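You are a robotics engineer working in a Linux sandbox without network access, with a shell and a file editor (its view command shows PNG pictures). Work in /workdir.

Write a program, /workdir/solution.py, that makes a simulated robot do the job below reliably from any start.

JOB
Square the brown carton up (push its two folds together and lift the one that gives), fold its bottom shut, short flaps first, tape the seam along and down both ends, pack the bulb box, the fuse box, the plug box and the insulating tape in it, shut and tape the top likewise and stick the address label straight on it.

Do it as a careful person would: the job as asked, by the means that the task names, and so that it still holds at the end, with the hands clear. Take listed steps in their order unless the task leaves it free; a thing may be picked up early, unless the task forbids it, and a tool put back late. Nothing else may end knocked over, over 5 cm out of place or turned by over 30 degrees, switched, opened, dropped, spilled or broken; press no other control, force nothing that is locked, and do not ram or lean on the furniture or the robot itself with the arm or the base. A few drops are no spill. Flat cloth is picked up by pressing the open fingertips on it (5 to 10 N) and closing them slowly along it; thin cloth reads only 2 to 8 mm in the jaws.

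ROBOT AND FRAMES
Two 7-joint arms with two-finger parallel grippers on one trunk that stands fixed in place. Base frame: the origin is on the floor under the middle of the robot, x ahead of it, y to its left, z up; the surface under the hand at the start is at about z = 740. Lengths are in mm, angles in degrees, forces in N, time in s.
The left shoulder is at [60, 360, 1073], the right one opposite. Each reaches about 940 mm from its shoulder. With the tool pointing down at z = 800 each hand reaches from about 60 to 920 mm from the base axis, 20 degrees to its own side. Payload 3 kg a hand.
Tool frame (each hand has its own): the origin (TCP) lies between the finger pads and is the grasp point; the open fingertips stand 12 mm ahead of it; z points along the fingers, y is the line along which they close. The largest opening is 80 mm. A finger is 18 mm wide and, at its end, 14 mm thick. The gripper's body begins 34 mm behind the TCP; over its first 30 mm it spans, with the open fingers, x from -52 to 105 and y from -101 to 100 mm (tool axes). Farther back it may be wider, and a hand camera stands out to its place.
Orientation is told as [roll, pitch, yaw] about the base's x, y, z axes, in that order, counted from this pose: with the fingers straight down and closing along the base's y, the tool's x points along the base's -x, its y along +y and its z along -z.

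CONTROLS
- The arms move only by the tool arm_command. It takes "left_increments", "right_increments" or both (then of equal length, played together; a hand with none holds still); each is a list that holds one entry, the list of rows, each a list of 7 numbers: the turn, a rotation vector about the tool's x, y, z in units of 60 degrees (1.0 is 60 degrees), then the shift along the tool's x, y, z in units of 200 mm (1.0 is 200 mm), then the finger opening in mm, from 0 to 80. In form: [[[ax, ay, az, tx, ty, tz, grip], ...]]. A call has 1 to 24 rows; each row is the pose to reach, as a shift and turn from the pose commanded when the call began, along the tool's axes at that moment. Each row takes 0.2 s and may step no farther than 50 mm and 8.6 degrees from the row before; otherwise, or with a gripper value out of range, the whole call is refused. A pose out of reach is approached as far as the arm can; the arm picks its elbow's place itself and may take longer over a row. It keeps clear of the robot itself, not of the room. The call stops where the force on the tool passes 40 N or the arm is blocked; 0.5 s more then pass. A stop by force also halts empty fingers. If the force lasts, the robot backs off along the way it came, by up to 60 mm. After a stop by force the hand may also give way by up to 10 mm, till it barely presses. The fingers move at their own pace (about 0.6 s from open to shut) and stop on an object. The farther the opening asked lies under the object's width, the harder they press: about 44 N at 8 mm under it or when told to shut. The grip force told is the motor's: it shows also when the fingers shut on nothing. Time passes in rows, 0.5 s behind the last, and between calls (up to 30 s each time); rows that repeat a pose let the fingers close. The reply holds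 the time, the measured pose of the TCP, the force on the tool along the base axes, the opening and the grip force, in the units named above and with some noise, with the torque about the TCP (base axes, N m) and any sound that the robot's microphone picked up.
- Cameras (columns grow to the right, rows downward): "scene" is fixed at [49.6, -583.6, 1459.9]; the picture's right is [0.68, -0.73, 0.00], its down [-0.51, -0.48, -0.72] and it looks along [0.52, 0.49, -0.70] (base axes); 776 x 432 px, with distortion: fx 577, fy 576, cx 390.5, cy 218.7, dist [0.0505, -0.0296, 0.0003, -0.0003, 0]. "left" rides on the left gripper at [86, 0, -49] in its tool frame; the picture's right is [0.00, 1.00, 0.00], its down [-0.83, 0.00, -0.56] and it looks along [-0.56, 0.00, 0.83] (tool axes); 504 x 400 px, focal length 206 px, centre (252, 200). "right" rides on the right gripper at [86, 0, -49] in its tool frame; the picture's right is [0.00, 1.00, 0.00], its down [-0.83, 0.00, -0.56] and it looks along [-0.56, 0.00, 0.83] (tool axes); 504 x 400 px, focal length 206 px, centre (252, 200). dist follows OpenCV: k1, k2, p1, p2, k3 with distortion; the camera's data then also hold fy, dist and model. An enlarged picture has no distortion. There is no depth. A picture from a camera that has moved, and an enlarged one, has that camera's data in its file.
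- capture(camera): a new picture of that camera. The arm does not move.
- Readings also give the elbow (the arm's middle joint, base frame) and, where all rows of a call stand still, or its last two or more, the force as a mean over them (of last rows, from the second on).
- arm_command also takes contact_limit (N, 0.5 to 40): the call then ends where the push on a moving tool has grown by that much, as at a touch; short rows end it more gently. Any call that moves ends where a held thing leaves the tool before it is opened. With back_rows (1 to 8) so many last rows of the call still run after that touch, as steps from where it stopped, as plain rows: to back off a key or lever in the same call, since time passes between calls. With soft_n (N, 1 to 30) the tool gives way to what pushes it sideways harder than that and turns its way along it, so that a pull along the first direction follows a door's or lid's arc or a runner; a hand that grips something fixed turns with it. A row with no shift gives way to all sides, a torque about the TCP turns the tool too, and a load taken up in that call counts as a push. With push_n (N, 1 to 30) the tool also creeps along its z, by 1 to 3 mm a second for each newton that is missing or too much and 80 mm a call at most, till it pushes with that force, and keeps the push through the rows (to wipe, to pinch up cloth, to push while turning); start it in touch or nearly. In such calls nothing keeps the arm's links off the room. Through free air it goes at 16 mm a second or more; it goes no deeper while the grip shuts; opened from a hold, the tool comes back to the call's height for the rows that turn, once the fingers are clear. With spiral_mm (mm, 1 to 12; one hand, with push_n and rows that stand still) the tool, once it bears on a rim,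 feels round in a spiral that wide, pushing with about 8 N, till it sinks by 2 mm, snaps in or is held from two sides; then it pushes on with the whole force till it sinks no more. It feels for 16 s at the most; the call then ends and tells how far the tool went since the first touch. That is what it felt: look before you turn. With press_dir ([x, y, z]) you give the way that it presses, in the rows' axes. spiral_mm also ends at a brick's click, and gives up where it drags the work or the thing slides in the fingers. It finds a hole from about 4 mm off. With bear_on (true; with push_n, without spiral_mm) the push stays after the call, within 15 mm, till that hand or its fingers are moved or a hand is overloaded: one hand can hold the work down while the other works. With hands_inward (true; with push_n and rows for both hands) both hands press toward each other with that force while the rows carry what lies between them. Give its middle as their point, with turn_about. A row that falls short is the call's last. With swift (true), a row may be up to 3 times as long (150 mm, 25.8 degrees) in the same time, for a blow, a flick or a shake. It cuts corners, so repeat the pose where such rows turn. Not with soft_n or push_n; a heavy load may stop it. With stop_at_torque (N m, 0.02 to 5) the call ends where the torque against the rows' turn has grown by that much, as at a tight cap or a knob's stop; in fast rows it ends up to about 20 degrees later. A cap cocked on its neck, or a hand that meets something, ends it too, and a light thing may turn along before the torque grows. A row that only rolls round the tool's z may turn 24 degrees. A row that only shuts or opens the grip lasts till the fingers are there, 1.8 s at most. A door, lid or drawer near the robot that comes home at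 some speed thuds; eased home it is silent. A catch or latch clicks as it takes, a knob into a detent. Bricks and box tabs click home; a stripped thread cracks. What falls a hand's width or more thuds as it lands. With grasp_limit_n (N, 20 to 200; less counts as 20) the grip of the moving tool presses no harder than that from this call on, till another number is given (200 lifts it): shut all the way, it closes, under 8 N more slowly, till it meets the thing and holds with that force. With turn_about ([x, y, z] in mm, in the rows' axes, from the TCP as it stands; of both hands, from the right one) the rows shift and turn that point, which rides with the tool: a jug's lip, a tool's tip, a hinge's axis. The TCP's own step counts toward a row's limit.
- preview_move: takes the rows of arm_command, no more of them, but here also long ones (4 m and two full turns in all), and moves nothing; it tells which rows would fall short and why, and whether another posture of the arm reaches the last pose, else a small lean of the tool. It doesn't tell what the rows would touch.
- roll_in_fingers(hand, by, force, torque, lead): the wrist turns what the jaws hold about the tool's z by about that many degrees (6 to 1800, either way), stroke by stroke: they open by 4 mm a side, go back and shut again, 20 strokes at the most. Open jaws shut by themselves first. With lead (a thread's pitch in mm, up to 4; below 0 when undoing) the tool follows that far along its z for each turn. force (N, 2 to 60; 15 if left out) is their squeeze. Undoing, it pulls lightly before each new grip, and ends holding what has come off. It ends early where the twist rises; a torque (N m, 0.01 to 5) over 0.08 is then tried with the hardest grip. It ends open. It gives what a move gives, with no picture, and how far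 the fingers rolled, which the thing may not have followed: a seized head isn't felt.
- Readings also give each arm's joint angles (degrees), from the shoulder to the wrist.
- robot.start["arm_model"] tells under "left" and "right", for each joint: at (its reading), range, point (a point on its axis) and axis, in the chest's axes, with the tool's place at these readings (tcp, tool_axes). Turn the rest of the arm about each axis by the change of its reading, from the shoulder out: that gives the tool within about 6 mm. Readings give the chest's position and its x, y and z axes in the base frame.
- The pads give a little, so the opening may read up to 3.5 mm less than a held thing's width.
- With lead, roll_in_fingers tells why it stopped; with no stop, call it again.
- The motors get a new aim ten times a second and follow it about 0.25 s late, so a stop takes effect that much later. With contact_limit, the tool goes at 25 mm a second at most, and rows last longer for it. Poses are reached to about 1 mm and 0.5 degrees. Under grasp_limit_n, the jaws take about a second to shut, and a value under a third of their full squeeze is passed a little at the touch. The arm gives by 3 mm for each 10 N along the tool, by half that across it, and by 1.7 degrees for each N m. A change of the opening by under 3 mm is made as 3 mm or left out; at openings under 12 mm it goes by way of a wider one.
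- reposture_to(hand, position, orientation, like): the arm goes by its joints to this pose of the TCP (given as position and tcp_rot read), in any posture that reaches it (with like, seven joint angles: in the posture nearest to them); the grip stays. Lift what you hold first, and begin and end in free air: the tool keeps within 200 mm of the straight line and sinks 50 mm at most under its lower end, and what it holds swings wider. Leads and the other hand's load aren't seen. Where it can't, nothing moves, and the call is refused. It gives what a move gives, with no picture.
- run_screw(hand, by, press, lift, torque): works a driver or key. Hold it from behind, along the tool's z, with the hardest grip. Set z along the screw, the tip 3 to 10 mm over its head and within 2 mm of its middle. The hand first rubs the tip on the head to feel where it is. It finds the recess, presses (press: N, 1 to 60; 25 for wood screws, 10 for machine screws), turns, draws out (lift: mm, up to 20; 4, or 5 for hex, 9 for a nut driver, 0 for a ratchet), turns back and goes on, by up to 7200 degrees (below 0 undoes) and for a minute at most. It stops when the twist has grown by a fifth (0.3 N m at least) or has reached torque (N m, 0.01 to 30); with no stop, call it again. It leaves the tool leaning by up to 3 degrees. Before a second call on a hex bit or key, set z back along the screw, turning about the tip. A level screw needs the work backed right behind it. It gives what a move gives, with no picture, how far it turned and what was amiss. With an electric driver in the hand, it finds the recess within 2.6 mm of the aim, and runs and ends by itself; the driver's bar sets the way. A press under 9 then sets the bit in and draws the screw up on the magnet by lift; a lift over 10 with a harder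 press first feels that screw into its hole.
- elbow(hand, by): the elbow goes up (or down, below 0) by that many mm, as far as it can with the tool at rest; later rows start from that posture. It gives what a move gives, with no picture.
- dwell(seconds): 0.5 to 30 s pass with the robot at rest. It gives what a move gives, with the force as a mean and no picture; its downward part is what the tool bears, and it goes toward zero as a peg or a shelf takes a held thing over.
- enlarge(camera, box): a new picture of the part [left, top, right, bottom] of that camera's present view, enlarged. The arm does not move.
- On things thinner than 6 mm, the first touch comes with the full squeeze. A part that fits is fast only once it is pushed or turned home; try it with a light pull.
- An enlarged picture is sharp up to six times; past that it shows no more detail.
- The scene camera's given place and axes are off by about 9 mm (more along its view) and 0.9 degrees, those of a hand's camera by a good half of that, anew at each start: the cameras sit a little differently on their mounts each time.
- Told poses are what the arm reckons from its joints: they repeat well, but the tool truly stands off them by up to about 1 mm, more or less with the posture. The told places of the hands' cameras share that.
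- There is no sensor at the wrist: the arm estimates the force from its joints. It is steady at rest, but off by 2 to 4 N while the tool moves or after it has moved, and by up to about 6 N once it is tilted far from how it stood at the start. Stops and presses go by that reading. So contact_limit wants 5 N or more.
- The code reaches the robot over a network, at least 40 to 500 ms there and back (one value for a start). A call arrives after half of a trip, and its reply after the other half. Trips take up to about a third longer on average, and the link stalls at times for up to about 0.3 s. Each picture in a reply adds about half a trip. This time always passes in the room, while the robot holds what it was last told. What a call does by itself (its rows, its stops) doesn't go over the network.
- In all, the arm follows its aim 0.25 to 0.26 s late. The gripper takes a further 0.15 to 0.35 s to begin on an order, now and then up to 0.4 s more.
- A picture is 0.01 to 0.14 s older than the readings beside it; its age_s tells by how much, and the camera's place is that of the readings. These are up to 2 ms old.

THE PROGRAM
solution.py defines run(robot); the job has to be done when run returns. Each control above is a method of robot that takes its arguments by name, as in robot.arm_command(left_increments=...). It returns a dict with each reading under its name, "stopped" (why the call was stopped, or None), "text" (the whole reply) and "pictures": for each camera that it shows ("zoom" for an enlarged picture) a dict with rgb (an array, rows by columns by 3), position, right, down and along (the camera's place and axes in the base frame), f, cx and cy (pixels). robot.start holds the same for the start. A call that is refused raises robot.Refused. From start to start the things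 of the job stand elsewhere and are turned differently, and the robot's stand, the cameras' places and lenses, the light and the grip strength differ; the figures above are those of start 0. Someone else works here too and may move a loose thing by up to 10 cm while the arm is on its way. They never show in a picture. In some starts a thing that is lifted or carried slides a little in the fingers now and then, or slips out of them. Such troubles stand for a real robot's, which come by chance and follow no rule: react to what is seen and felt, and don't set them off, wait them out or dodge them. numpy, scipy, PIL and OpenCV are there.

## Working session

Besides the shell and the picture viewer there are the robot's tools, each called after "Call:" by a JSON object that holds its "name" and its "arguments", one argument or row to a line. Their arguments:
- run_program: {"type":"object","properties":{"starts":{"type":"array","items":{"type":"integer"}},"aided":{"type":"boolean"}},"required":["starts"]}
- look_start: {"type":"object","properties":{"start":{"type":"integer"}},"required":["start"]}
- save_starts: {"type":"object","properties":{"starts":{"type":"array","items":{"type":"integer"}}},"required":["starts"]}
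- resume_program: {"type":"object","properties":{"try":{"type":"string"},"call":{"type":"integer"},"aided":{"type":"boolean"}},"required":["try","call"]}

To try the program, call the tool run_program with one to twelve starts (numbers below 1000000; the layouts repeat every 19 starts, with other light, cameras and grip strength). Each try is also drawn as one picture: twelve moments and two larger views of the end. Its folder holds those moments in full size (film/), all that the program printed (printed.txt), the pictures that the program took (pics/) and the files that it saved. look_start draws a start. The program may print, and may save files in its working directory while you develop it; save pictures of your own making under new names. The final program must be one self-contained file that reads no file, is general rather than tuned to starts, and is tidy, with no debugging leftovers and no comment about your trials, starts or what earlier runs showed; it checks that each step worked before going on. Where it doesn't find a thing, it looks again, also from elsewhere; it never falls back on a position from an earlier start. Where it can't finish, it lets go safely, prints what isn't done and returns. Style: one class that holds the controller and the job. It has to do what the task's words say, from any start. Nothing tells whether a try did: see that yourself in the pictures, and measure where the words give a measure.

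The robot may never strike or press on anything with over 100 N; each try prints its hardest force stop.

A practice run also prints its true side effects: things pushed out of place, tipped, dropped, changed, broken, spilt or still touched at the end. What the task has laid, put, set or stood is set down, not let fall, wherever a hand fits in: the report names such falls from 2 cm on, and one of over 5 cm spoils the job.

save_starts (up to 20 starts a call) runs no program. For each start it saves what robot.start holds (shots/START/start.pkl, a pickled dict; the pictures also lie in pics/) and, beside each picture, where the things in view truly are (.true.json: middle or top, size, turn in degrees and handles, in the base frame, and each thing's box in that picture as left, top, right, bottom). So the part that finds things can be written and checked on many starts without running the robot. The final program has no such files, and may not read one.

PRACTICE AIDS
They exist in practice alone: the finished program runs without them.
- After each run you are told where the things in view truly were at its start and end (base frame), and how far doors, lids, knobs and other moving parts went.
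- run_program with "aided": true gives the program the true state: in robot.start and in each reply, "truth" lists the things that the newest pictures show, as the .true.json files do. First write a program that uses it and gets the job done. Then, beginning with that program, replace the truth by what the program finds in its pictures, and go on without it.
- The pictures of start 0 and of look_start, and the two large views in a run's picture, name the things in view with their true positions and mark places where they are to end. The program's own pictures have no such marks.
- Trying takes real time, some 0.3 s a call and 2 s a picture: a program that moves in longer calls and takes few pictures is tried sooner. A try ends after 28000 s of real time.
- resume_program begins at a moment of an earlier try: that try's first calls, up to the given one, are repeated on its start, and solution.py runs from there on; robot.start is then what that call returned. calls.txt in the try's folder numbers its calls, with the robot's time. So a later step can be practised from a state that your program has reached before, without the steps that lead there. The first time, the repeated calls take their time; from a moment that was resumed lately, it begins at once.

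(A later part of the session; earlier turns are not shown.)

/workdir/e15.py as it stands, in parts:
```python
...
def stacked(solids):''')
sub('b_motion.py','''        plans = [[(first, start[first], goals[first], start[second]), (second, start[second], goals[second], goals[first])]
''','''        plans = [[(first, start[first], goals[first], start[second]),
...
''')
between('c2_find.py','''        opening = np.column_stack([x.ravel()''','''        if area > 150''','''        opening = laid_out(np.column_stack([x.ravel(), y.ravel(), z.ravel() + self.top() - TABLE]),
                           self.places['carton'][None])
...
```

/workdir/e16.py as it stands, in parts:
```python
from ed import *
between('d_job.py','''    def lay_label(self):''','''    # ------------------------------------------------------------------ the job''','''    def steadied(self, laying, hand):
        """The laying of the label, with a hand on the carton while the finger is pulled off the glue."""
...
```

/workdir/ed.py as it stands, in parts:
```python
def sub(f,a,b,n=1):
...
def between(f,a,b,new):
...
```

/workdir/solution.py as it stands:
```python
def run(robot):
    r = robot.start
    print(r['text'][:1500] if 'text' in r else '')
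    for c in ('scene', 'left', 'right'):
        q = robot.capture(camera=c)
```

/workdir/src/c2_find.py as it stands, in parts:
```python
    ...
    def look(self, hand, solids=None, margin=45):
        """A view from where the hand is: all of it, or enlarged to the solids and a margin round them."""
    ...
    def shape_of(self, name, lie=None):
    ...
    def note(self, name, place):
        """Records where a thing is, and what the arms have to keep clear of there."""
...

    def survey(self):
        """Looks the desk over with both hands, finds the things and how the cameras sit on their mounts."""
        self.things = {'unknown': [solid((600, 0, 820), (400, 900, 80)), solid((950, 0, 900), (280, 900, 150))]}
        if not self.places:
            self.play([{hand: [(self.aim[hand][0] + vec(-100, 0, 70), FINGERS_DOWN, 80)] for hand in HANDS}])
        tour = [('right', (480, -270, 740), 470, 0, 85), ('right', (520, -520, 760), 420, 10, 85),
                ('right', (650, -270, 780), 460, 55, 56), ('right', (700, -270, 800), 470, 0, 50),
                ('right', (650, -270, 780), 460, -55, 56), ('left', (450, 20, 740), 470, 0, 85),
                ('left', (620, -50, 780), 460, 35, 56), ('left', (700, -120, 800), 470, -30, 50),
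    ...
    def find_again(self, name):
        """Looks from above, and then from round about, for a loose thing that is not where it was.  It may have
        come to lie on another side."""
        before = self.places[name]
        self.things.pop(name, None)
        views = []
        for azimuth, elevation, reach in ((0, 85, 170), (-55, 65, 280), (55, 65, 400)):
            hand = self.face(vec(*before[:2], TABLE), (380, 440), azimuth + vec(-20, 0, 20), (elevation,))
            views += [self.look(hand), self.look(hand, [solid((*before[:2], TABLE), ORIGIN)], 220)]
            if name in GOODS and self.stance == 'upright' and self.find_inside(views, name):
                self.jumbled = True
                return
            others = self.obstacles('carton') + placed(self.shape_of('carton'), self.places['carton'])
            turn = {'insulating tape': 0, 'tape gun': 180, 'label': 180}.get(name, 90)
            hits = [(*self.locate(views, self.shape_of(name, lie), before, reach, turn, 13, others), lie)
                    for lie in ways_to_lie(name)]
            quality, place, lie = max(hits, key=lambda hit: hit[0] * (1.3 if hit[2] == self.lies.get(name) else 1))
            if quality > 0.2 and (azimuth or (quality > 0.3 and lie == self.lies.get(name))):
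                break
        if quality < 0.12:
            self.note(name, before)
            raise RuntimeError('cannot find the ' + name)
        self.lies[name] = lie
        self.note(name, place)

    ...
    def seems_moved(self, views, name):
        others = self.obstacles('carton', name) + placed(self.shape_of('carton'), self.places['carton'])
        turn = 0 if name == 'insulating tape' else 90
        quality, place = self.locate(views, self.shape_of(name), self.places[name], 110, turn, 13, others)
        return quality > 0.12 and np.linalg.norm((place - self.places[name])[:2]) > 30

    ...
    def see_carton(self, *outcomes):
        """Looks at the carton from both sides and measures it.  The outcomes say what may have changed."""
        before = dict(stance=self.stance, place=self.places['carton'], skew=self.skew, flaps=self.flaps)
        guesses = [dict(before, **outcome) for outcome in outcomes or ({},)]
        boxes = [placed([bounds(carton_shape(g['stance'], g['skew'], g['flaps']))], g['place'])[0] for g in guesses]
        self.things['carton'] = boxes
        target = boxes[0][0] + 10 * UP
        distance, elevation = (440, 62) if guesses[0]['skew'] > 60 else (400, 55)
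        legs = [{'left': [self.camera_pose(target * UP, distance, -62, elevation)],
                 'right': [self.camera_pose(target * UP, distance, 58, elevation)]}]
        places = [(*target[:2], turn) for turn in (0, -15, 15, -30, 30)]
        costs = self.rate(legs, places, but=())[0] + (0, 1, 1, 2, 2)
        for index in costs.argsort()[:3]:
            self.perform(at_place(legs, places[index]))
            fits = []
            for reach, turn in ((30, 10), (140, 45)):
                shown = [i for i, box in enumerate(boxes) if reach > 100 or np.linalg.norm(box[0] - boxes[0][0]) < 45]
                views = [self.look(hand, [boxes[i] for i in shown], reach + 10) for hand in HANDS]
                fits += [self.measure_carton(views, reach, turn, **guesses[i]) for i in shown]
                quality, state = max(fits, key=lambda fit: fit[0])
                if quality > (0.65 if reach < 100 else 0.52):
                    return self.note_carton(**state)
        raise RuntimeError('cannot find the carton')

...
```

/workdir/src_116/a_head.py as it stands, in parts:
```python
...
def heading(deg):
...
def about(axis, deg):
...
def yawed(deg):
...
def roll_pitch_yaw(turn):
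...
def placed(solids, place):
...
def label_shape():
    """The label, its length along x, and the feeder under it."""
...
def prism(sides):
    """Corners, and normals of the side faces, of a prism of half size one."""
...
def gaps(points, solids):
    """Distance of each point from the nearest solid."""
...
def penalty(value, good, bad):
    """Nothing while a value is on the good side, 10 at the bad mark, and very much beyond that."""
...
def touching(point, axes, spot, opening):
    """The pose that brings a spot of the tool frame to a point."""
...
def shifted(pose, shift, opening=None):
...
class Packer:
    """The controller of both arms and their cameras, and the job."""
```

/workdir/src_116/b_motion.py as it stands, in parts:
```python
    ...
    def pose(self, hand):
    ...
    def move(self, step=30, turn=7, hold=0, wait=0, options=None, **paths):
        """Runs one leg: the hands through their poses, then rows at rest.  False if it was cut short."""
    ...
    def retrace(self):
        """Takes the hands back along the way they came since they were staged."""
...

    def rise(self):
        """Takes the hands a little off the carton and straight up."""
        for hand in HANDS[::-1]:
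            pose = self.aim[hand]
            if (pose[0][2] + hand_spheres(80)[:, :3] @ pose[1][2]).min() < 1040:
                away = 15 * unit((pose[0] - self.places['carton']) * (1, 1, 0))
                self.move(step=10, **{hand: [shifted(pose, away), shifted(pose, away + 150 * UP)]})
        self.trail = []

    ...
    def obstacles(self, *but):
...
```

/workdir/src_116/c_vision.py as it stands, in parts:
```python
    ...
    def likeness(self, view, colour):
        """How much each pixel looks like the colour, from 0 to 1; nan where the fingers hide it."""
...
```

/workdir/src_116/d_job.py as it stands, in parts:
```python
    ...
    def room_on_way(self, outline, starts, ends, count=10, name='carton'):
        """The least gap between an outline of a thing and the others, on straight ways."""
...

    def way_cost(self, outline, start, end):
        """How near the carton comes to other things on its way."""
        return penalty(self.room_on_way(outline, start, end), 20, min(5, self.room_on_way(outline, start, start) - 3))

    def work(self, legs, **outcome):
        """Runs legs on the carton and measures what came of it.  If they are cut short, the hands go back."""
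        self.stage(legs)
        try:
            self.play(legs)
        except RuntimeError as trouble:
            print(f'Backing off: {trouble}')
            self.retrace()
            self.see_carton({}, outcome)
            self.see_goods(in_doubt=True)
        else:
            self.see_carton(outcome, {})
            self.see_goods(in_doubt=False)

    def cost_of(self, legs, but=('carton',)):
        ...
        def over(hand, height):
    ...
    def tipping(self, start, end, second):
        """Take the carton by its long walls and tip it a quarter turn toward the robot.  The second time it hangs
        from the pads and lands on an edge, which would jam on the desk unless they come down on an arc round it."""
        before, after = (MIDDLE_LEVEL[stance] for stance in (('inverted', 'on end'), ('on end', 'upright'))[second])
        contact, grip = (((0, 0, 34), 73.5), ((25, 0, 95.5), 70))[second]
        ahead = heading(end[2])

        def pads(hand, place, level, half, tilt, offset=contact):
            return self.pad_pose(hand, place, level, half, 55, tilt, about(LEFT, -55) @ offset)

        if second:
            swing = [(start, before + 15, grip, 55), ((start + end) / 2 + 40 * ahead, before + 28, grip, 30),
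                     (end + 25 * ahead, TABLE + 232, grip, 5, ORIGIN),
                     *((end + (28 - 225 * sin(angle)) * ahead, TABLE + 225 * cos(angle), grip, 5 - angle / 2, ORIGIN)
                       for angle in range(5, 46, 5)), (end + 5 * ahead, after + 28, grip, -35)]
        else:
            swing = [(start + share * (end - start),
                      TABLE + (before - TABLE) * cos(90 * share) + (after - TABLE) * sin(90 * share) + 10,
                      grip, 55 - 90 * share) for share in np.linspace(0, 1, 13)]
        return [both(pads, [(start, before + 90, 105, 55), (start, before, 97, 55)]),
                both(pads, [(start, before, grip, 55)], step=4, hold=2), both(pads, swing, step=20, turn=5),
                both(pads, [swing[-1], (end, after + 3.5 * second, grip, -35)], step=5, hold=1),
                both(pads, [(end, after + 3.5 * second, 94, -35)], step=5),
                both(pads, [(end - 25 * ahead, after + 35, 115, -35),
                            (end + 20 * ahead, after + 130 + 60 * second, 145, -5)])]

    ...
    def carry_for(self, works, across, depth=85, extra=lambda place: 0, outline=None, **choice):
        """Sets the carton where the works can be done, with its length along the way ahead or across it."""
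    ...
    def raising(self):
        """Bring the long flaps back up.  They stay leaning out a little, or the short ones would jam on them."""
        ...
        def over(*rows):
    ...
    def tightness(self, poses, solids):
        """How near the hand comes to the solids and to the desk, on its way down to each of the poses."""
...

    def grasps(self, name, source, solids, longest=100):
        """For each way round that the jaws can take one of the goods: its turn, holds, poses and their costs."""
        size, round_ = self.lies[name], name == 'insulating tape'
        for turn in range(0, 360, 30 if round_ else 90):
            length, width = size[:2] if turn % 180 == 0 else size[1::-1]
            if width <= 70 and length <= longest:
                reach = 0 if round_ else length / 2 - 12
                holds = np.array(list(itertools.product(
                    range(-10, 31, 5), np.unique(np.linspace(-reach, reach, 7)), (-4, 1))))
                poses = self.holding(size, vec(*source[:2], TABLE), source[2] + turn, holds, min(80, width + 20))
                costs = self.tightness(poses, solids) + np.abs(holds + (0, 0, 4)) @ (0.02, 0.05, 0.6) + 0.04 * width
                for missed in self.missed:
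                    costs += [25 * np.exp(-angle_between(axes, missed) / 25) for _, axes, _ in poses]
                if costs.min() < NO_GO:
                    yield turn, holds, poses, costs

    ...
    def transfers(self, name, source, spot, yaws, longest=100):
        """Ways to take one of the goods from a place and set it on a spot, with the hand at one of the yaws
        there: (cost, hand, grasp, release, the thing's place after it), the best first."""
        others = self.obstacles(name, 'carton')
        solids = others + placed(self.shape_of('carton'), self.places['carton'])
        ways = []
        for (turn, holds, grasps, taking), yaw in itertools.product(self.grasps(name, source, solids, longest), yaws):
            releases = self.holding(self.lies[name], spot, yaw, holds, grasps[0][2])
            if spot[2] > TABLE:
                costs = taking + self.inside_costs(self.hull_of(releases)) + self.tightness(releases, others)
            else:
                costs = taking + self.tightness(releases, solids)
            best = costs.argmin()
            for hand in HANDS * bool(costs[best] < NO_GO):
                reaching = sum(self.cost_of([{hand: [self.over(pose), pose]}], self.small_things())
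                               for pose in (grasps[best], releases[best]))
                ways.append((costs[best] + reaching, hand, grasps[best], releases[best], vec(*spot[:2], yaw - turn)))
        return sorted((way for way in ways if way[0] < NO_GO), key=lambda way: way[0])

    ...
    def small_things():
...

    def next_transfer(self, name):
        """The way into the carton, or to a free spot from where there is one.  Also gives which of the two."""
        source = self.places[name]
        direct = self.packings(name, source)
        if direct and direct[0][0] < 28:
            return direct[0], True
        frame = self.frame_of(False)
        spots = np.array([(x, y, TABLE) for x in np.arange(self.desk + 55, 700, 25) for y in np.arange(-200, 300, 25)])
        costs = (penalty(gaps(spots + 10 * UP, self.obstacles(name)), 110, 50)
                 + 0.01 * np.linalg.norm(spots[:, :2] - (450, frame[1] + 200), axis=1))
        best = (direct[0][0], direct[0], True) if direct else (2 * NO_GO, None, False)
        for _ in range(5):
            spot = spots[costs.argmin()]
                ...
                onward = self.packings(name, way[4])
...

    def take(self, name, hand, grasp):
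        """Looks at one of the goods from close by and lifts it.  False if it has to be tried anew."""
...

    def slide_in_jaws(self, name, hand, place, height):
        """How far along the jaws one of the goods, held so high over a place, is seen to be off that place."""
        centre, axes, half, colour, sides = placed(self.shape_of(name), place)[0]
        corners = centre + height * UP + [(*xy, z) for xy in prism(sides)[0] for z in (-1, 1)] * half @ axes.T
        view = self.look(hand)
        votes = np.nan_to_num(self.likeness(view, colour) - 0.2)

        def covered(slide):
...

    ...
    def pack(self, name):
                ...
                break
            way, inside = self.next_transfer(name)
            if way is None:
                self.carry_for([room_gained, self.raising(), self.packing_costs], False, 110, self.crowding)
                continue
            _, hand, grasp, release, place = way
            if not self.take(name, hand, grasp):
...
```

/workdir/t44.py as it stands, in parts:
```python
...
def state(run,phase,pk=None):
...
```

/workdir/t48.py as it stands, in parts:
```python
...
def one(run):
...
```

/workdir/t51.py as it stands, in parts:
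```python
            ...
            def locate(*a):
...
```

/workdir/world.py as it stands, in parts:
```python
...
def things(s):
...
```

```bash
cd /workdir && cp -r src src_118 && cat > e119.py <<'EOF'
from ed import *
sub('d_job.py','''    def way_cost(self, outline, start, end):
        """How near the carton comes to other things on its way."""
        return penalty(self.room_on_way(outline, start, end), 20, min(5, self.room_on_way(outline, start, start) - 3))
''','''    def way_cost(self, outline, start, end, name='carton'):
        """How near a thing comes to the others on its way."""
        now, least = (self.room_on_way(outline, start, goal, name=name) for goal in (start, end))
        return penalty(least, 20, min(5, now - 3))
''')
sub('d_job.py','''        """Runs legs on the carton and measures what came of it.  If they are cut short, the hands go back."""''',
'''        """Runs legs on the carton and measures what came of it.  If they are cut short, the hands go back; from
        a carton that jams while they turn it over, they come off at once."""''')
sub('d_job.py','''            print(f'Backing off: {trouble}')
            self.retrace()
''','''            print(f'Backing off: {trouble}')
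            if self.now['stopped'] and 'stance' in outcome:
                self.draw_back()
            else:
                self.retrace()
''')
sub('b_motion.py','''    def rise(self):''','''    def draw_back(self):
        self.move(step=8, **{hand: [shifted(pose, -60 * pose[1][:, 2])] for hand, pose in self.aim.items()})
        self.rise()

    def rise(self):''')
sub('c2_find.py','((30, 10), (140, 45))','((30, 10), (140, 60))')
sub('d_job.py','((0, 0, 34), 73.5)','((0, 0, 34), 71.5)')
sub('d_job.py','''    def grasps(self, name, source, solids, longest=100):
        """For each way round that the jaws can take one of the goods: its turn, holds, poses and their costs."""
        size, round_ = self.lies[name], name == 'insulating tape'
''','''    def rims_of(self, name, place):
        """The lower and upper corners of one of the goods at a place."""
        centre, axes, half, _, sides = placed(self.shape_of(name), place)[0]
        return centre + [(*xy, z) for xy in prism(sides)[0] for z in (-1, 1)] * half @ axes.T

    def grasps(self, name, source, solids, longest=100):
        """For each way round that the jaws can take one of the goods: its turn, holds, poses and their costs.
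        There is none from under the label's edge."""
        if gaps(self.rims_of(name, source), self.things['label']).min() < -4:
            return
        size, round_ = self.lies[name], name == 'insulating tape'
''')
sub('d_job.py','''        centre, axes, half, colour, sides = placed(self.shape_of(name), place)[0]
        corners = centre + height * UP + [(*xy, z) for xy in prism(sides)[0] for z in (-1, 1)] * half @ axes.T
        view = self.look(hand)
        votes = np.nan_to_num(self.likeness(view, colour) - 0.2)
''','''        corners = self.rims_of(name, place) + height * UP
        view = self.look(hand)
        votes = np.nan_to_num(self.likeness(view, GOODS[name][1]) - 0.2)
''')
sub('d_job.py','''    def next_transfer(self, name):
        """The way into the carton, or to a free spot from where there is one.  Also gives which of the two."""
        source = self.places[name]
''','''    def next_transfer(self, name, source):
        """The way into the carton, or to a free spot from where there is one.  Also gives which of the two."""
''')
sub('d_job.py','''    def take(self, name, hand, grasp):''','''    def drawings(self, name, shift, solids):
        """Ways to slide one of the goods along the desk under the fingertips of one hand: (cost, legs)."""
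        size = self.lies[name]
        top = vec(*self.places[name][:2], TABLE + size[2] - 2.5)
        holds = np.array(list(itertools.product(range(0, 360, 30), (0, 15, 30), (0, 8, min(size[:2]) / 2 - 9))))
        poses = [touching(top + offset * heading(yaw), yawed(yaw) @ FINGERS_DOWN @ about(LEFT, pitch), vec(-9, 0, 12),
                          max(min(size[:2]) - 30, 12)) for yaw, pitch, offset in holds]
        costs = sum(self.tightness([shifted(pose, share * shift) for pose in poses], solids) for share in (0, 0.5, 1))
        costs += holds @ (0, 0.02, 0.3)
        for index, hand in itertools.product(costs.argsort()[:10], HANDS):
            first, last = poses[index], shifted(poses[index], shift)
            legs = [{hand: [self.over(first), shifted(first, 40 * UP)]},
                    {hand: [shifted(first, 6 * UP)], 'step': 5, 'options': {'contact_limit': 12}},
                    {hand: [first, last], 'step': 4}, {hand: [shifted(last, 15 * UP)], 'step': 6},
                    {hand: [self.over(last)]}]
            if costs[index] < NO_GO:
                yield costs[index] + self.cost_of(legs, self.small_things()), legs

    def draw_out(self, name):
        """Slides one of the goods that cannot be taken to a spot where it can.  False if there is no way to."""
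        start = self.places[name]
        solids = self.obstacles(name, 'carton') + placed(self.shape_of('carton'), self.places['carton'])
        outline = (self.rims_of(name, ORIGIN) - TABLE * UP)[::2]
        ends = [start + reach * heading(yaw) for reach in (40, 75) for yaw in range(0, 360, 30)]
        costs = np.array([self.way_cost(outline, start, end, name) + penalty(end[0] - self.desk, 70, 40)
                          + min([NO_GO] + [costs.min() for *_, costs in self.grasps(name, end, solids)])
                          for end in ends])
        for index in costs.argsort()[:min(5, np.sum(costs < NO_GO))]:
            cost, legs = min(self.drawings(name, ends[index] - start, solids), key=lambda way: way[0],
                             default=(NO_GO, None))
            if cost < NO_GO and self.next_transfer(name, ends[index])[0]:
                self.perform(legs, self.small_things())
                self.note(name, ends[index])
                self.find_again(name)
                return True
        return False

    def take(self, name, hand, grasp):''')
sub('d_job.py','''            way, inside = self.next_transfer(name)
            if way is None:
                self.carry_for([room_gained, self.raising(), self.packing_costs], False, 110, self.crowding)
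                continue
''','''            way, inside = self.next_transfer(name, self.places[name])
            if way is None:
                if not self.draw_out(name):
                    self.carry_for([room_gained, self.raising(), self.packing_costs], False, 110, self.crowding)
                continue
''')
EOF
python3 e119.py && python3 mk.py && cat t42.py | head -20; cat t48.py; cat > t53.py <<'EOF'
from t44 import *
P=state('117_start157',13); name='insulating tape'
print(P.places['label'],P.places['carton'],P.desk)
def perform(legs,but): print('  legs',[(h,l[h][-1][0],roll_pitch_yaw(l[h][-1][1]@FINGERS_DOWN)) for l in legs[1:3] for h in HANDS if h in l])
P.perform=perform; P.find_again=lambda n:None
for where in ((608,45,0),(600,45,0),(590,45,0),(612,45,0),(616,45,0)):
    P.note(name,where); print('---',where, gaps(P.rims_of(name,where),P.things['label']).min())
    t=time.time(); w=P.next_transfer(name,P.places[name]); print('next',w[0] and (w[0][:2],w[0][4]),w[1],time.time()-t)
    t=time.time(); print(P.draw_out(name),P.places[name],time.time()-t)
EOF
python3 t53.py
```

```text
import sys,glob,pickle,numpy as np,cv2
src=''.join(open('src/'+f+'.py').read() for f in('a_head','b_motion','c_vision','c2_find','d_job'))
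exec(src)
def load(f):
    d=pickle.load(open(f,'rb')); P=Packer.__new__(Packer); P.__dict__.update(d['state'])
    for v in d['views']:
        v['rgb']=v['rgb'].astype(np.float32); logs=np.log(cv2.GaussianBlur(v['rgb'],(0,0),0.8)+4); v['chroma']=logs[...,[0,2]]-logs[...,[1]]; v['likeness']={}
    return d,P
if __name__=='__main__':
    ims=[]
    for f in sum([sorted(glob.glob(f'runs/{r}/v*_held.pkl')) for r in sys.argv[1:]],[])[:12]:
        d,P=load(f); v=d['views'][0]; im=np.clip((v['rgb']/255)**0.8*255,0,255).astype(np.uint8).copy()
        sh=placed(moved(P.shape_of(d['name']),d['height']*UP,np.eye(3)),d['place'])
        for p in P.project(v,corners_of(sh)).reshape(-1,2): cv2.circle(im,tuple(int(x) for x in p),2,(255,0,255),-1)
        cv2.putText(im,f[5:].replace('_held.pkl','')+' '+d['name'],(5,14),0,0.45,(255,255,0),1)
        ims.append(im)
    while len(ims)%4: ims.append(ims[0]*0)
    cv2.imwrite('v/a.png',np.vstack([np.hstack(ims[i:i+4]) for i in range(0,len(ims),4)])[...,::-1])
from t44 import *
from multiprocessing import Pool
import itertools
def grasp_ok(P,name,pitches,step):
    size,round_=P.lies[name],name=='insulating tape'; src=P.places[name]
    solids=P.obstacles(name,'carton')+placed(P.shape_of('carton'),P.places['carton'])
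    for turn in range(0,360,step if round_ else 90):
        length,width=size[:2] if turn%180==0 else size[1::-1]
        if width<=70:
            reach=0 if round_ else length/2-12
            holds=np.array(list(itertools.product(pitches,np.unique(np.linspace(-reach,reach,5)),(-4,1))))
            if P.tightness(P.holding(size,vec(*src[:2],TABLE),src[2]+turn,holds,min(80,width+20)),solids).min()<NO_GO: return True
    return False
def one(run):
    P=state(run,10); t=pickle.load(open(sorted(glob.glob(f'runs/{run}/v*_carton.pkl'))[-1],'rb'))['truth']['box file']['centre']
    rng=np.random.default_rng(0); R=[]; foot=P.places['leaflet']*(1,1,0); P.note('leaflet',P.places['leaflet'])
    old=placed(FROM_BOX_FILE,foot+(-30,248,0)); new=placed(FROM_BOX_FILE,(t[0]-117,t[1]-3,0))
    for name in GOODS:
        home=P.places[name].copy(); n=0
        for _ in range(200):
            p=home+rng.uniform(40,100)*heading(rng.uniform(0,360))+(0,0,rng.uniform(-15,15))
            P.things['box file']=new
            pts=laid_out(P.rectangle(*(vec(*P.lies[name][:2])/2*(0.8 if 'tape' in name else 1)))+10*UP,p[None])[0]
            if gaps(pts,P.obstacles(name,'carton')+placed(P.shape_of('carton'),P.places['carton'])).min()<15 or pts[:,0].min()<P.desk+10 or pts[:,1].max()>t[1]+125: continue
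            P.note(name,p); r=[]
            for box,pit,st in((old,range(-10,31,10),30),(new,range(-10,31,10),30),(new,range(-10,41,10),15),(new,(-20,-10,0,10,20,30,40,45),15)):
                P.things['box file']=box; r.append(r[-1] if r and r[-1] else grasp_ok(P,name,pit,st))
            R.append((list(GOODS).index(name),*r)); n+=1
            if n==8: break
        del P.things[name]
    return np.array(R)
if __name__=='__main__':
    runs={}
    for r in sorted(glob.glob('runs/102_*')+glob.glob('runs/105_*')+glob.glob('runs/110_*')):
        if glob.glob(r+'/state10.pkl'): runs[int(r.split('start')[1])%19]=r[5:]
    with Pool(2) as p: RR=p.map(one,list(runs.values()))
    for k,R in zip(runs,RR): print(k,(1-R[:,1:]).sum(0),len(R))
    R=np.vstack(RR)
    for i,n in enumerate(GOODS): print(n,(100*(1-R[R[:,0]==i,1:]).mean(0)))
[674.   56.9  -1.8] [ 588.6 -199.8    0.2] 348.0
--- (608, 45, 0) -18.222754122103666
next None False 0.004900932312011719
  legs [('left', array([595.6,  45. , 776.4]), array([ -0.,  15., 180.])), ('left', array([520.6,  45. , 770.4]), array([ -0.,  15., 180.]))]
True [533.  45.   0.] 6.242145776748657
--- (600, 45, 0) -10.226533411428754
next None False 0.0059125423431396484
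  legs [('left', array([597.6,  45. , 776.4]), array([ -0.,  15., 180.])), ('left', array([522.6,  45. , 770.4]), array([ -0.,  15., 180.]))]
True [525.  45.   0.] 6.4165074825286865
--- (590, 45, 0) -0.2312575230851195
next ((np.float64(7.648076834586382), 'right'), array([ 588.4, -157.8, -269.8])) True 0.4497661590576172
  legs [('left', array([595.6,  45. , 776.4]), array([ -0.,  15., 180.])), ('left', array([555.6,  45. , 770.4]), array([ -0.,  15., 180.]))]
True [550.  45.   0.] 7.128084182739258
--- (612, 45, 0) -18.99999999999998
next None False 0.004775285720825195
  legs [('left', array([595.8,  45. , 777.4]), array([ -0.,  30., 180.])), ('left', array([520.8,  45. , 771.4]), array([ -0.,  30., 180.]))]
True [537.  45.   0.] 5.691929340362549
--- (616, 45, 0) -18.99999999999998
next None False 0.004825592041015625
  legs [('left', array([599.8,  45. , 777.4]), array([ -0.,  30., 180.])), ('left', array([524.8,  45. , 771.4]), array([ -0.,  30., 180.]))]
True [541.  45.   0.] 4.798435688018799
```

```bash
cd /workdir && cat > x15.py <<'EOF'

class Exp(Dev):
    drawn = ()
    def draw_out(s, name):
        b = s.places[name]; r = Packer.draw_out(s, name); s.log('DRAW', name, r, b, s.places[name]); return r
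    def pack(s, name):
        if name not in s.drawn:
            s.drawn += (name,)
            s.find_again(name)
            if name in ('insulating tape', 'fuse box'):
                L = s.places['label']
                for d in (115, 67 if 'tape' in name else 70):
                    end = L - d * heading(L[2]); shift = (end - s.places[name]) * (1, 1, 0)
                    solids = s.obstacles(name, 'carton', 'label') + placed(s.shape_of('carton'), s.places['carton']) + placed(label_shape(), L)
                    cost, legs = min(s.drawings(name, shift, solids), key=lambda w: w[0], default=(999, None))
                    s.log('SHOVE', name, cost, shift)
                    if cost < 100:
                        s.perform(legs, s.small_things()); s.note(name, s.places[name] + shift); s.find_again(name)
            else:
                s.draw_out(name)
        return Packer.pack(s, name)
EOF
python3 mk.py from=117_start157:10 n=4 exp=x15.py; python3 -c "
from t44 import *
P=state('117_start157',10); print(P.places)"; ls runs/117_start157/*.pkl | grep state
```

```text
117_start157 call 316
{'leaflet': array([ 774.1, -249.7,    2.9]), 'tape gun': array([ 517.5, -520.1,   -3.4]), 'carton': array([ 588.5, -199.5,    0.2]), 'label': array([674. ,  56.9,  -1.8]), 'bulb box': array([ 428. ,   34.9, -113.3]), 'fuse box': array([ 453.1,  156.1, -108. ]), 'plug box': array([530. , 182.1, -87.2]), 'insulating tape': array([565.6,  45.8,  -0.3])}
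runs/117_start157/state0.pkl
runs/117_start157/state1.pkl
runs/117_start157/state10.pkl
runs/117_start157/state11.pkl
runs/117_start157/state12.pkl
runs/117_start157/state13.pkl
runs/117_start157/state14.pkl
runs/117_start157/state2.pkl
runs/117_start157/state3.pkl
runs/117_start157/state4.pkl
runs/117_start157/state5.pkl
runs/117_start157/state6.pkl
runs/117_start157/state7.pkl
runs/117_start157/state8.pkl
runs/117_start157/state9.pkl
```

Call:
{"name": "resume_program", "arguments": {
  "try": "117_start157",
  "call": 316,
  "aided": true
}}

```text
start 157: the program ran to its end; ended at 1333 s after 344 calls; force stops 0; side effects: none; picture: runs/119_start157/film.png
truly, at the start (base frame, mm): brown carton middle [464.0, -172.0, 742.0], turned -70.0 degrees; bulb box middle [429.0, 34.0, 760.0], turned -114.0 degrees; brown carton inside top [422.0, -187.0, 818.0], turned -70.0 degrees; fuse box middle [455.0, 156.0, 752.0], turned -109.0 degrees; plug box middle [531.0, 182.0, 760.0], turned 94.0 degrees; insulating tape middle [567.0, 45.0, 749.0], turned -177.0 degrees; address label middle [676.0, 57.0, 815.0], turned -92.0 degrees; label feeder middle [702.0, 56.0, 777.0], turned -92.0 degrees; brown carton back wall middle [515.0, -313.0, 751.0], turned to 178.0 degrees (shut 90.0, open 0.0); brown carton back bottom flap middle [432.0, -343.0, 751.0], turned to 0.0 degrees (shut 90.0, open 0.0); box file middle [913.0, 115.0, 890.0], turned -88.0 degrees; brown carton left wall middle [452.0, -139.0, 748.0], turned to 2.0 degrees (shut 90.0, open 0.0); brown carton front bottom flap middle [380.0, -203.0, 742.0], turned to 0.0 degrees (shut 90.0, open 0.0); brown carton left bottom flap middle [372.0, -168.0, 748.0], turned to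 0.0 degrees (shut 90.0, open 0.0); brown carton right wall middle [527.0, -346.0, 744.0], turned to 2.0 degrees (shut 90.0, open 0.0); brown carton right bottom flap middle [448.0, -375.0, 744.0], turned to -0.0 degrees (shut 90.0, open 0.0)
truly, at the end (base frame, mm): brown carton middle [587.0, -122.0, 792.0], turned 0.0 degrees; bulb box middle [589.0, -228.0, 764.0], turned -90.0 degrees; fuse box middle [589.0, -228.0, 817.0], turned -90.0 degrees; plug box middle [552.0, 188.0, 760.0], turned 103.0 degrees; insulating tape middle [624.0, 21.0, 749.0], turned -167.0 degrees; address label middle [676.0, 57.0, 815.0], turned -92.0 degrees
truly, parts that move: brown carton back wall turns from 90 (shut) to 0 (open) degrees: 178 at the start, 46 to 178 on the way, 92.4 at the end; brown carton back bottom flap turns from 90 (shut) to 0 (open) degrees: 0 at the start, -0.3 to 90.3 on the way, 90.2 at the end; brown carton left wall turns from 90 (shut) to 0 (open) degrees: 2 at the start, 2 to 134 on the way, 87.6 at the end; brown carton front bottom flap turns from 90 (shut) to 0 (open) degrees: 0 at the start, 0 to 90.3 on the way, 90.2 at the end; brown carton left bottom flap turns from 90 (shut) to 0 (open) degrees: 0 at the start, 0 to 146.1 on the way, 89.9 at the end; brown carton right wall turns from 90 (shut) to 0 (open) degrees: 2 at the start, 2 to 134 on the way, 87.6 at the end; brown carton right bottom flap turns from 90 (shut) to 0 (open) degrees: -0 at the start, -0 to 149.7 on the way, 89.9 at the end; brown carton left top flap turns from 90 (shut) to 0 (open) degrees: 0 at the start, 0 to 0 on the way, 0 at the end
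Trouble: stopped in row 6 (right hand): the held thing left the tool; the commanded pose is now the measured one
Trouble: the plug box does not go down
Trouble: the plug box does not go down
Trouble: stopped in row 6 (right hand): the held thing left the tool; the commanded pose is now the measured one
Trouble: the plug box does not go down
Not done: packing the plug box, packing the insulating tape.
```

```bash
cd /workdir && grep '^# ' runs/119_start157/log.txt | cut -c1-210
```

```text
# PHASE 10 packing the bulb box
# again bulb box
# inside bulb box False [-158.6 234.2 760 ] True
# again bulb box [428.2 34.8 -113.6] (85, 40, 40) tilt 0 q0.63 err [-0.8 0.8 0.4] 
# again bulb box
# inside bulb box False [-119.6 235 760 ] True
# again bulb box [466.8 35.7 -113.6] (85, 40, 40) tilt 0 q0.65 err [-1.2 0.7 0.4] 
# DRAW bulb box True [428.2 34.8 -113.6] [466.8 35.7 -113.6]
# near bulb box True [0.2 -0.1 -0 ] [467 35.5 -113.6] err [-1 0.5 0.4] q0.53
# slide bulb box [0 -3] true [0.4 -0.5]
# inside bulb box True [0.4 -29.5 764 ] True
# PHASE 11 packing the fuse box
# again fuse box
# inside fuse box False [-132.1 356.1 752 ] True
# again fuse box [453.5 155.8 -109.2] (66, 42, 24) tilt 0 q0.41 err [-1.5 -0.2 -0.2] 
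# SHOVE fuse box 9.766825039526147 [105.6 -95.3 0 ]
# again fuse box
# inside fuse box False [-32.5 264.7 752 ] True
# again fuse box [554.6 66 -108.5] (66, 42, 24) tilt 0 q0.35 err [-0.4 1 0.5] 
# SHOVE fuse box 25.660697483705224 [49.4 -7 0 ]
# again fuse box
# inside fuse box False [2.5 258.5 752 ] True
# again fuse box [589.3 60.1 -116.5] (66, 42, 24) tilt 0 q0.41 err [-0.7 1.1 0.5] 
# again fuse box
# inside fuse box False [-62.6 222.8 752 ] True
# inside fuse box False [-62.6 222.8 752 ] True
# again fuse box [524 23.7 -117.1] (66, 42, 24) tilt 0 q0.39 err [-1 0.7 -0.1] 
# DRAW fuse box True [589.3 60.1 -116.5] [524 23.7 -117.1]
# near fuse box True [0.1 -4.1 -0.1] [524.1 19.6 -117.3] err [-0.9 -3.4 -0.3] q0.40
# FAIL RuntimeError('stopped in row 6 (right hand): the held thing left the tool; the commanded pose is now the measured one') pack:2574/pack:2211/take:2139/play:404
# LETGO ('right', 'fuse box')
# again fuse box
# inside fuse box False [-70.7 193.8 773 ] True
# inside fuse box False [-70.7 193.8 773 ] True
# again fuse box [516.1 -2.6 -29.5] (42, 24, 66) tilt 90 q0.27 err [-0.9 3.4 79.5] 
# carton upright [588.6 -199.8 0.3] moved [0 -0.2 0.1] err [-1.4 0.2 0.3] skew -2.1 [-50 2 -49 0] up0.81 W88/92/- F-51/1/-52/0 z792.0 tilt90
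# PHASE 11 packing the fuse box
# near fuse box False [-2.5 -3.9 10.5] [513.5 -6.4 -19 ] err [-3.5 -0.4 -90 ] q0.34
# near fuse box True [2.1 -1.5 -0.4] [515.6 -8 -19.4] err [-1.4 -2 89.6] q0.24
# slide fuse box [0 -3] true [0.3 2.8]
# inside fuse box True [0.3 -30.2 817 ] True
# PHASE 12 packing the plug box
# again plug box
# inside plug box False [-46.7 382 760 ] True
# again plug box [538.9 183.6 -73.8] (60, 52, 40) tilt 0 q0.55 err [-1.1 1.6 1.2] 
# again plug box
# inside plug box False [-7.7 381.8 760 ] True
# again plug box [577.6 183.4 -75 ] (60, 52, 40) tilt 0 q0.57 err [-1.4 1.4 -0 ] 
# DRAW plug box True [538.9 183.6 -73.8] [577.6 183.4 -75 ]
# near plug box True [0.2 -2.5 -1.2] [577.8 180.9 -76.2] err [-1.2 -1.1 -1.2] q0.17
# slide plug box [0 -0] true [-0.3 2.8]
# FAIL RuntimeError('the plug box does not go down') pack:2574/pack:2213/set_down:2191
# LETGO ('right', 'plug box')
# slide plug box [-0 -0] true [2.2 0.1]
# carton upright [588.6 -199.5 0.3] moved [0.1 0.3 0 ] err [-1.4 0.5 0.3] skew -2.2 [-50 3 -49 -0] up0.80 W88/92/88 F-50/1/-52/0 z792.0 tilt90
# PHASE 12 packing the plug box
# near plug box True [0.1 -1.1 -1.2] [577.9 179.8 -77.4] err [-2.1 -1.2 -1.4] q0.16
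# slide plug box [0 -0] true [-0.4 2.5]
# FAIL RuntimeError('the plug box does not go down') pack:2574/pack:2213/set_down:2191
# LETGO ('right', 'plug box')
# slide plug box [-0 -0] true [3.1 0.2]
# carton upright [588.8 -198.1 0.3] moved [0.1 1.4 -0 ] err [-1.2 0.4 0.3] skew -2.2 [-50 3 -49 -0] up0.80 W88/92/88 F-50/1/-52/0 z792.0 tilt90
# PHASE 12 packing the plug box
# near plug box True [2 -0.3 -0.3] [579.9 179.5 -77.6] err [-1.1 -1.5 -0.6] q0.23
# FAIL RuntimeError('stopped in row 6 (right hand): the held thing left the tool; the commanded pose is now the measured one') pack:2574/pack:2211/take:2139/play:404
# LETGO ('right', 'plug box')
# again plug box
# inside plug box False [-34.9 387.2 760 ] True
# inside plug box False [-34.9 387.2 760 ] True
# again plug box [549.9 189.5 104.7] (60, 52, 40) tilt 0 q0.71 err [-2.1 0.5 0.7] 
# carton upright [588.6 -198.1 0.3] moved [-0.2 -0.1 -0 ] err [-1.4 0.4 0.3] skew -2.2 [-50 2 -49 0] up0.78 W88/92/88 F-50/1/-52/0 z792.0 tilt90
# PHASE 12 packing the plug box
# near plug box True [0.5 -2.3 -1.7] [550.4 187.2 103 ] err [-1.6 -1.8 -1 ] q0.18
# slide plug box [-0 0] true [0.2 -0.9]
# FAIL RuntimeError('the plug box does not go down') pack:2574/pack:2213/set_down:2191
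# LETGO ('right', 'plug box')
# slide plug box [-0 -0] true [1.6 -0.2]
# carton upright [588.7 -198 0.2] moved [0.1 0.1 -0 ] err [-1.3 0.5 0.2] skew -2.2 [-50 3 -49 -0] up0.79 W88/92/- F-50/1/-52/0 z792.0 tilt90
```

View /workdir/runs/119_start157/film.png

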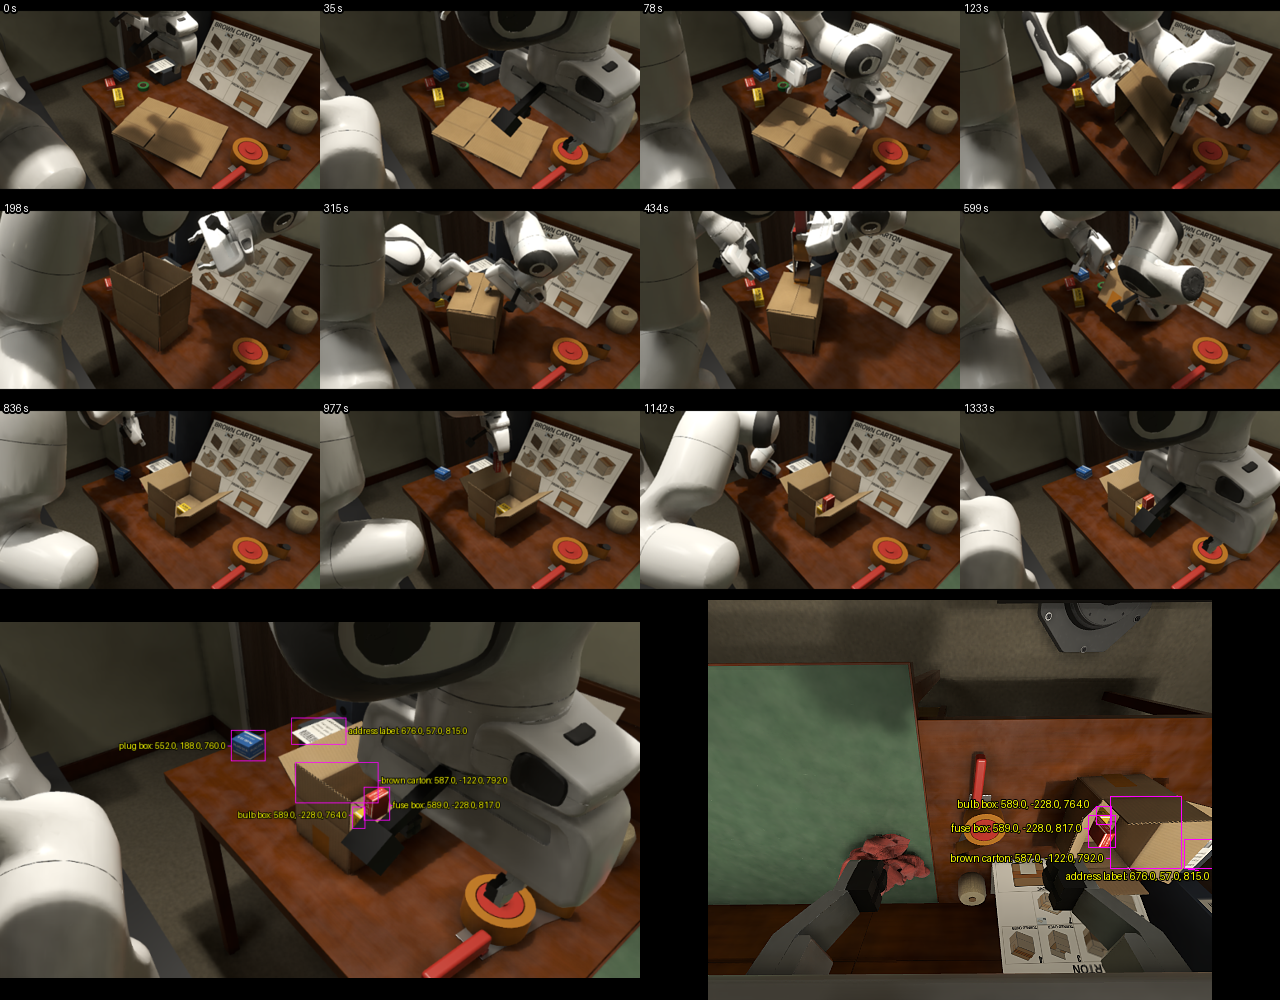

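```bash
cd /workdir && cat > e120.py <<'EOF'
from ed import *
between('d_job.py','    def drawings(self, name, shift, solids):','    def take(self, name, hand, grasp):','''    def sweeping(self, poses, costs, shift, solids):
        """The easiest way for a hand to come down to one of the poses and go on by a shift: its cost and legs."""
        for share in (0, 0.5, 1):
            costs = costs + self.tightness([shifted(pose, share * shift) for pose in poses], solids)
        ways = [(NO_GO, None)]
        for index, hand in itertools.product(costs.argsort()[:min(10, np.sum(costs < NO_GO))], HANDS):
            first, last = poses[index], shifted(poses[index], shift)
            legs = [{hand: [self.over(first), shifted(first, 40 * UP)]},
                    {hand: [shifted(first, 6 * UP)], 'step': 5, 'options': {'contact_limit': 12}},
                    {hand: [first, last], 'step': 4}, {hand: [shifted(last, 15 * UP)], 'step': 6},
                    {hand: [self.over(last)]}]
            ways.append((costs[index] + self.cost_of(legs, self.small_things()), legs))
        return min(ways, key=lambda way: way[0])

    def sweep(self, name, legs, end):
        self.perform(legs, self.small_things())
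        self.note(name, end)
        self.find_again(name)

    def draw_out(self, name):
        """Slides one of the goods that cannot be taken, under the fingertips, to a spot where it can.  False if
        there is no way to."""
        start, size, solids = self.places[name], self.lies[name], self.all_but(name)
        top = vec(*start[:2], TABLE + size[2] - 2.5)
        holds = np.array(list(itertools.product(range(0, 360, 30), (0, 15, 30), (0, 8, min(size[:2]) / 2 - 9))))
        poses = [touching(top + offset * heading(yaw), yawed(yaw) @ FINGERS_DOWN @ about(LEFT, pitch), vec(-9, 0, 12),
                          max(min(size[:2]) - 30, 12)) for yaw, pitch, offset in holds]
        outline = (self.rims_of(name, ORIGIN) - TABLE * UP)[::2]
        ends = [start + reach * heading(yaw) for reach in (40, 75) for yaw in range(0, 360, 30)]
        costs = np.array([self.way_cost(outline, start, end, name) + penalty(end[0] - self.desk, 70, 40)
                          + min([NO_GO] + [costs.min() for *_, costs in self.grasps(name, end, solids)])
                          for end in ends])
        for index in costs.argsort()[:min(5, np.sum(costs < NO_GO))]:
            _, legs = self.sweeping(poses, holds @ (0, 0.02, 0.3), ends[index] - start, solids)
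            if legs and self.next_transfer(name, ends[index])[0]:
                self.sweep(name, legs, ends[index])
                return True
        return False

    def lay_down(self, name):
        """Tips over a box that stands on end, too tall for the carton.  False if there is no way to."""
        start, (length, width, height), solids = self.places[name], self.lies[name], self.all_but(name)
        ways = [(NO_GO, None, start)]
        for turn in range(90, 450, 180 if length > width else 90):
            way = heading(start[2] + turn)
            behind = vec(*start[:2], TABLE + height - 2) - (width / 2 + 26) * way
            poses = [(behind, yawed(start[2] + yaw) @ FINGERS_DOWN @ about(LEFT, pitch), 12)
                     for yaw in range(0, 360, 90) for pitch in (0, 15)]
            cost, legs = self.sweeping(poses, 0, 65 * way, solids)
            end = start + (width + height) / 2 * way
            cost += min(penalty(gaps(vec(*end[:2], TABLE + 20), solids), 90, 35), 50)
            ways.append((cost + penalty(end[0] - self.desk, 100, 50), legs, end))
        _, legs, end = min(ways, key=lambda way: way[0])
        if legs:
            self.sweep(name, legs, end)
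        return bool(legs)

''')
sub('d_job.py','''            way, inside = self.next_transfer(name, self.places[name])
''','''            if self.lies[name][2] > 62 and self.lay_down(name):
                continue
            way, inside = self.next_transfer(name, self.places[name])
''')
sub('d_job.py','''        others = self.obstacles(name, 'carton')
        solids = others + placed(self.shape_of('carton'), self.places['carton'])
''','''        others, solids = self.obstacles(name, 'carton'), self.all_but(name)
''')
sub('c2_find.py','''        others = self.obstacles('carton', name) + placed(self.shape_of('carton'), self.places['carton'])
        turn = 0 if name == 'insulating tape' else 90
        quality, place = self.locate(views, self.shape_of(name), self.places[name], 110, turn, 13, others)
''','''        turn = 0 if name == 'insulating tape' else 90
        quality, place = self.locate(views, self.shape_of(name), self.places[name], 110, turn, 13, self.all_but(name))
''')
sub('c2_find.py','''            others = self.obstacles('carton') + placed(self.shape_of('carton'), self.places['carton'])
''','')
sub('c2_find.py','''before, reach, turn, 13, others), lie)''','''before, reach, turn, 13, self.all_but(name)), lie)''')
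sub('c2_find.py','''    def survey(self):''','''    def all_but(self, name):
        """The solids of all things but one, with the carton as it is shaped."""
        return self.obstacles(name, 'carton') + placed(self.shape_of('carton'), self.places['carton'])

    def survey(self):''')
EOF
python3 e120.py && grep -n "placed(self.shape_of('carton'), self.places" src/*.py; grep -n "LETGO\|again fuse box \[516" runs/119_start157/log.txt | head -3; grep -A3 "again fuse box \[516" runs/119_start157/log.txt | cut -c1-80; cat > x16.py <<'EOF'

class Exp(Dev):
    fresh = True
    def draw_out(s, name):
        b = s.places[name]; r = Packer.draw_out(s, name); s.log('DRAW', name, r, b, s.places[name]); return r
    def lay_down(s, name):
        b = s.places[name]; r = Packer.lay_down(s, name); s.log('LAY', name, r, b, s.places[name]); return r
    def pack(s, name):
        if s.fresh:
            s.fresh = False; s.aim = {h: (*s.pose(h), 80) for h in HANDS}
            s.note(name, (516, -2, 0)); s.find_again(name)
        return Packer.pack(s, name)
EOF
python3 mk.py from=119_start157:11 n=3 exp=x16.py; awk 'length>120' src/[a-d]_*.py src/c2_find.py
```

```text
src/c2_find.py:56:        return self.obstacles(name, 'carton') + placed(self.shape_of('carton'), self.places['carton'])
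140:# LETGO ('right', 'fuse box')
163:# again fuse box [516.1 -2.6 -29.5] (42, 24, 66) tilt 90 q0.27 err [-0.9 3.4 79.5] 
260:# LETGO ('right', 'plug box')
# again fuse box [516.1 -2.6 -29.5] (42, 24, 66) tilt 90 q0.27 err [-0.9 3.4 79.
446 repostu t928   |l [521 -74 1118] [0 -1 -62] F[-2 -1 2] T[0.08 0.13 -0.26] w7
447 repostu t929   |r [513 -320 1117] [0 0 58] F[1 -1 -1] T[-0.06 -0.01 0.21] w7
448 arm_com t930   |l [521 -73 1118] [0 -1 -62] F[-1 -1 2] T[-0.05 0.03 -0.15] w
119_start157 call 357
```

Call:
{"name": "resume_program", "arguments": {
  "try": "119_start157",
  "call": 445,
  "aided": true
}}

```text
start 157: the program ran to its end; ended at 1325 s after 220 calls; force stops 0; side effects: none; picture: runs/120_start157/film.png
truly, at the start (base frame, mm): brown carton middle [464.0, -172.0, 742.0], turned -70.0 degrees; bulb box middle [429.0, 34.0, 760.0], turned -114.0 degrees; brown carton inside top [422.0, -187.0, 818.0], turned -70.0 degrees; fuse box middle [455.0, 156.0, 752.0], turned -109.0 degrees; plug box middle [531.0, 182.0, 760.0], turned 94.0 degrees; insulating tape middle [567.0, 45.0, 749.0], turned -177.0 degrees; address label middle [676.0, 57.0, 815.0], turned -92.0 degrees; label feeder middle [702.0, 56.0, 777.0], turned -92.0 degrees; brown carton back wall middle [515.0, -313.0, 751.0], turned to 178.0 degrees (shut 90.0, open 0.0); brown carton back bottom flap middle [432.0, -343.0, 751.0], turned to 0.0 degrees (shut 90.0, open 0.0); box file middle [913.0, 115.0, 890.0], turned -88.0 degrees; brown carton left wall middle [452.0, -139.0, 748.0], turned to 2.0 degrees (shut 90.0, open 0.0); brown carton front bottom flap middle [380.0, -203.0, 742.0], turned to 0.0 degrees (shut 90.0, open 0.0); brown carton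 left bottom flap middle [372.0, -168.0, 748.0], turned to 0.0 degrees (shut 90.0, open 0.0); brown carton right wall middle [527.0, -346.0, 744.0], turned to 2.0 degrees (shut 90.0, open 0.0); brown carton right bottom flap middle [448.0, -375.0, 744.0], turned to -0.0 degrees (shut 90.0, open 0.0)
truly, at the end (base frame, mm): brown carton middle [587.0, -123.0, 792.0], turned 0.0 degrees; bulb box middle [589.0, -229.0, 764.0], turned -90.0 degrees; fuse box middle [589.0, -229.0, 817.0], turned -90.0 degrees; plug box middle [538.0, 165.0, 766.0], turned 100.0 degrees; insulating tape middle [624.0, 21.0, 749.0], turned -167.0 degrees; address label middle [676.0, 57.0, 815.0], turned -92.0 degrees
truly, parts that move: brown carton back wall turns from 90 (shut) to 0 (open) degrees: 178 at the start, 46 to 178 on the way, 92.4 at the end; brown carton back bottom flap turns from 90 (shut) to 0 (open) degrees: 0 at the start, -0.3 to 90.3 on the way, 90.2 at the end; brown carton left wall turns from 90 (shut) to 0 (open) degrees: 2 at the start, 2 to 134 on the way, 87.6 at the end; brown carton front bottom flap turns from 90 (shut) to 0 (open) degrees: 0 at the start, 0 to 90.3 on the way, 90.2 at the end; brown carton left bottom flap turns from 90 (shut) to 0 (open) degrees: 0 at the start, 0 to 146.1 on the way, 89.9 at the end; brown carton right wall turns from 90 (shut) to 0 (open) degrees: 2 at the start, 2 to 134 on the way, 87.6 at the end; brown carton right bottom flap turns from 90 (shut) to 0 (open) degrees: -0 at the start, -0 to 149.7 on the way, 89.9 at the end; brown carton left top flap turns from 90 (shut) to 0 (open) degrees: 0 at the start, 0 to 0 on the way, 0 at the end
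Trouble: the plug box does not go down
Trouble: the plug box does not go down
Trouble: stopped in row 6 (right hand): the held thing left the tool; the commanded pose is now the measured one
Trouble: the plug box does not go down
Not done: packing the plug box, packing the insulating tape.
```

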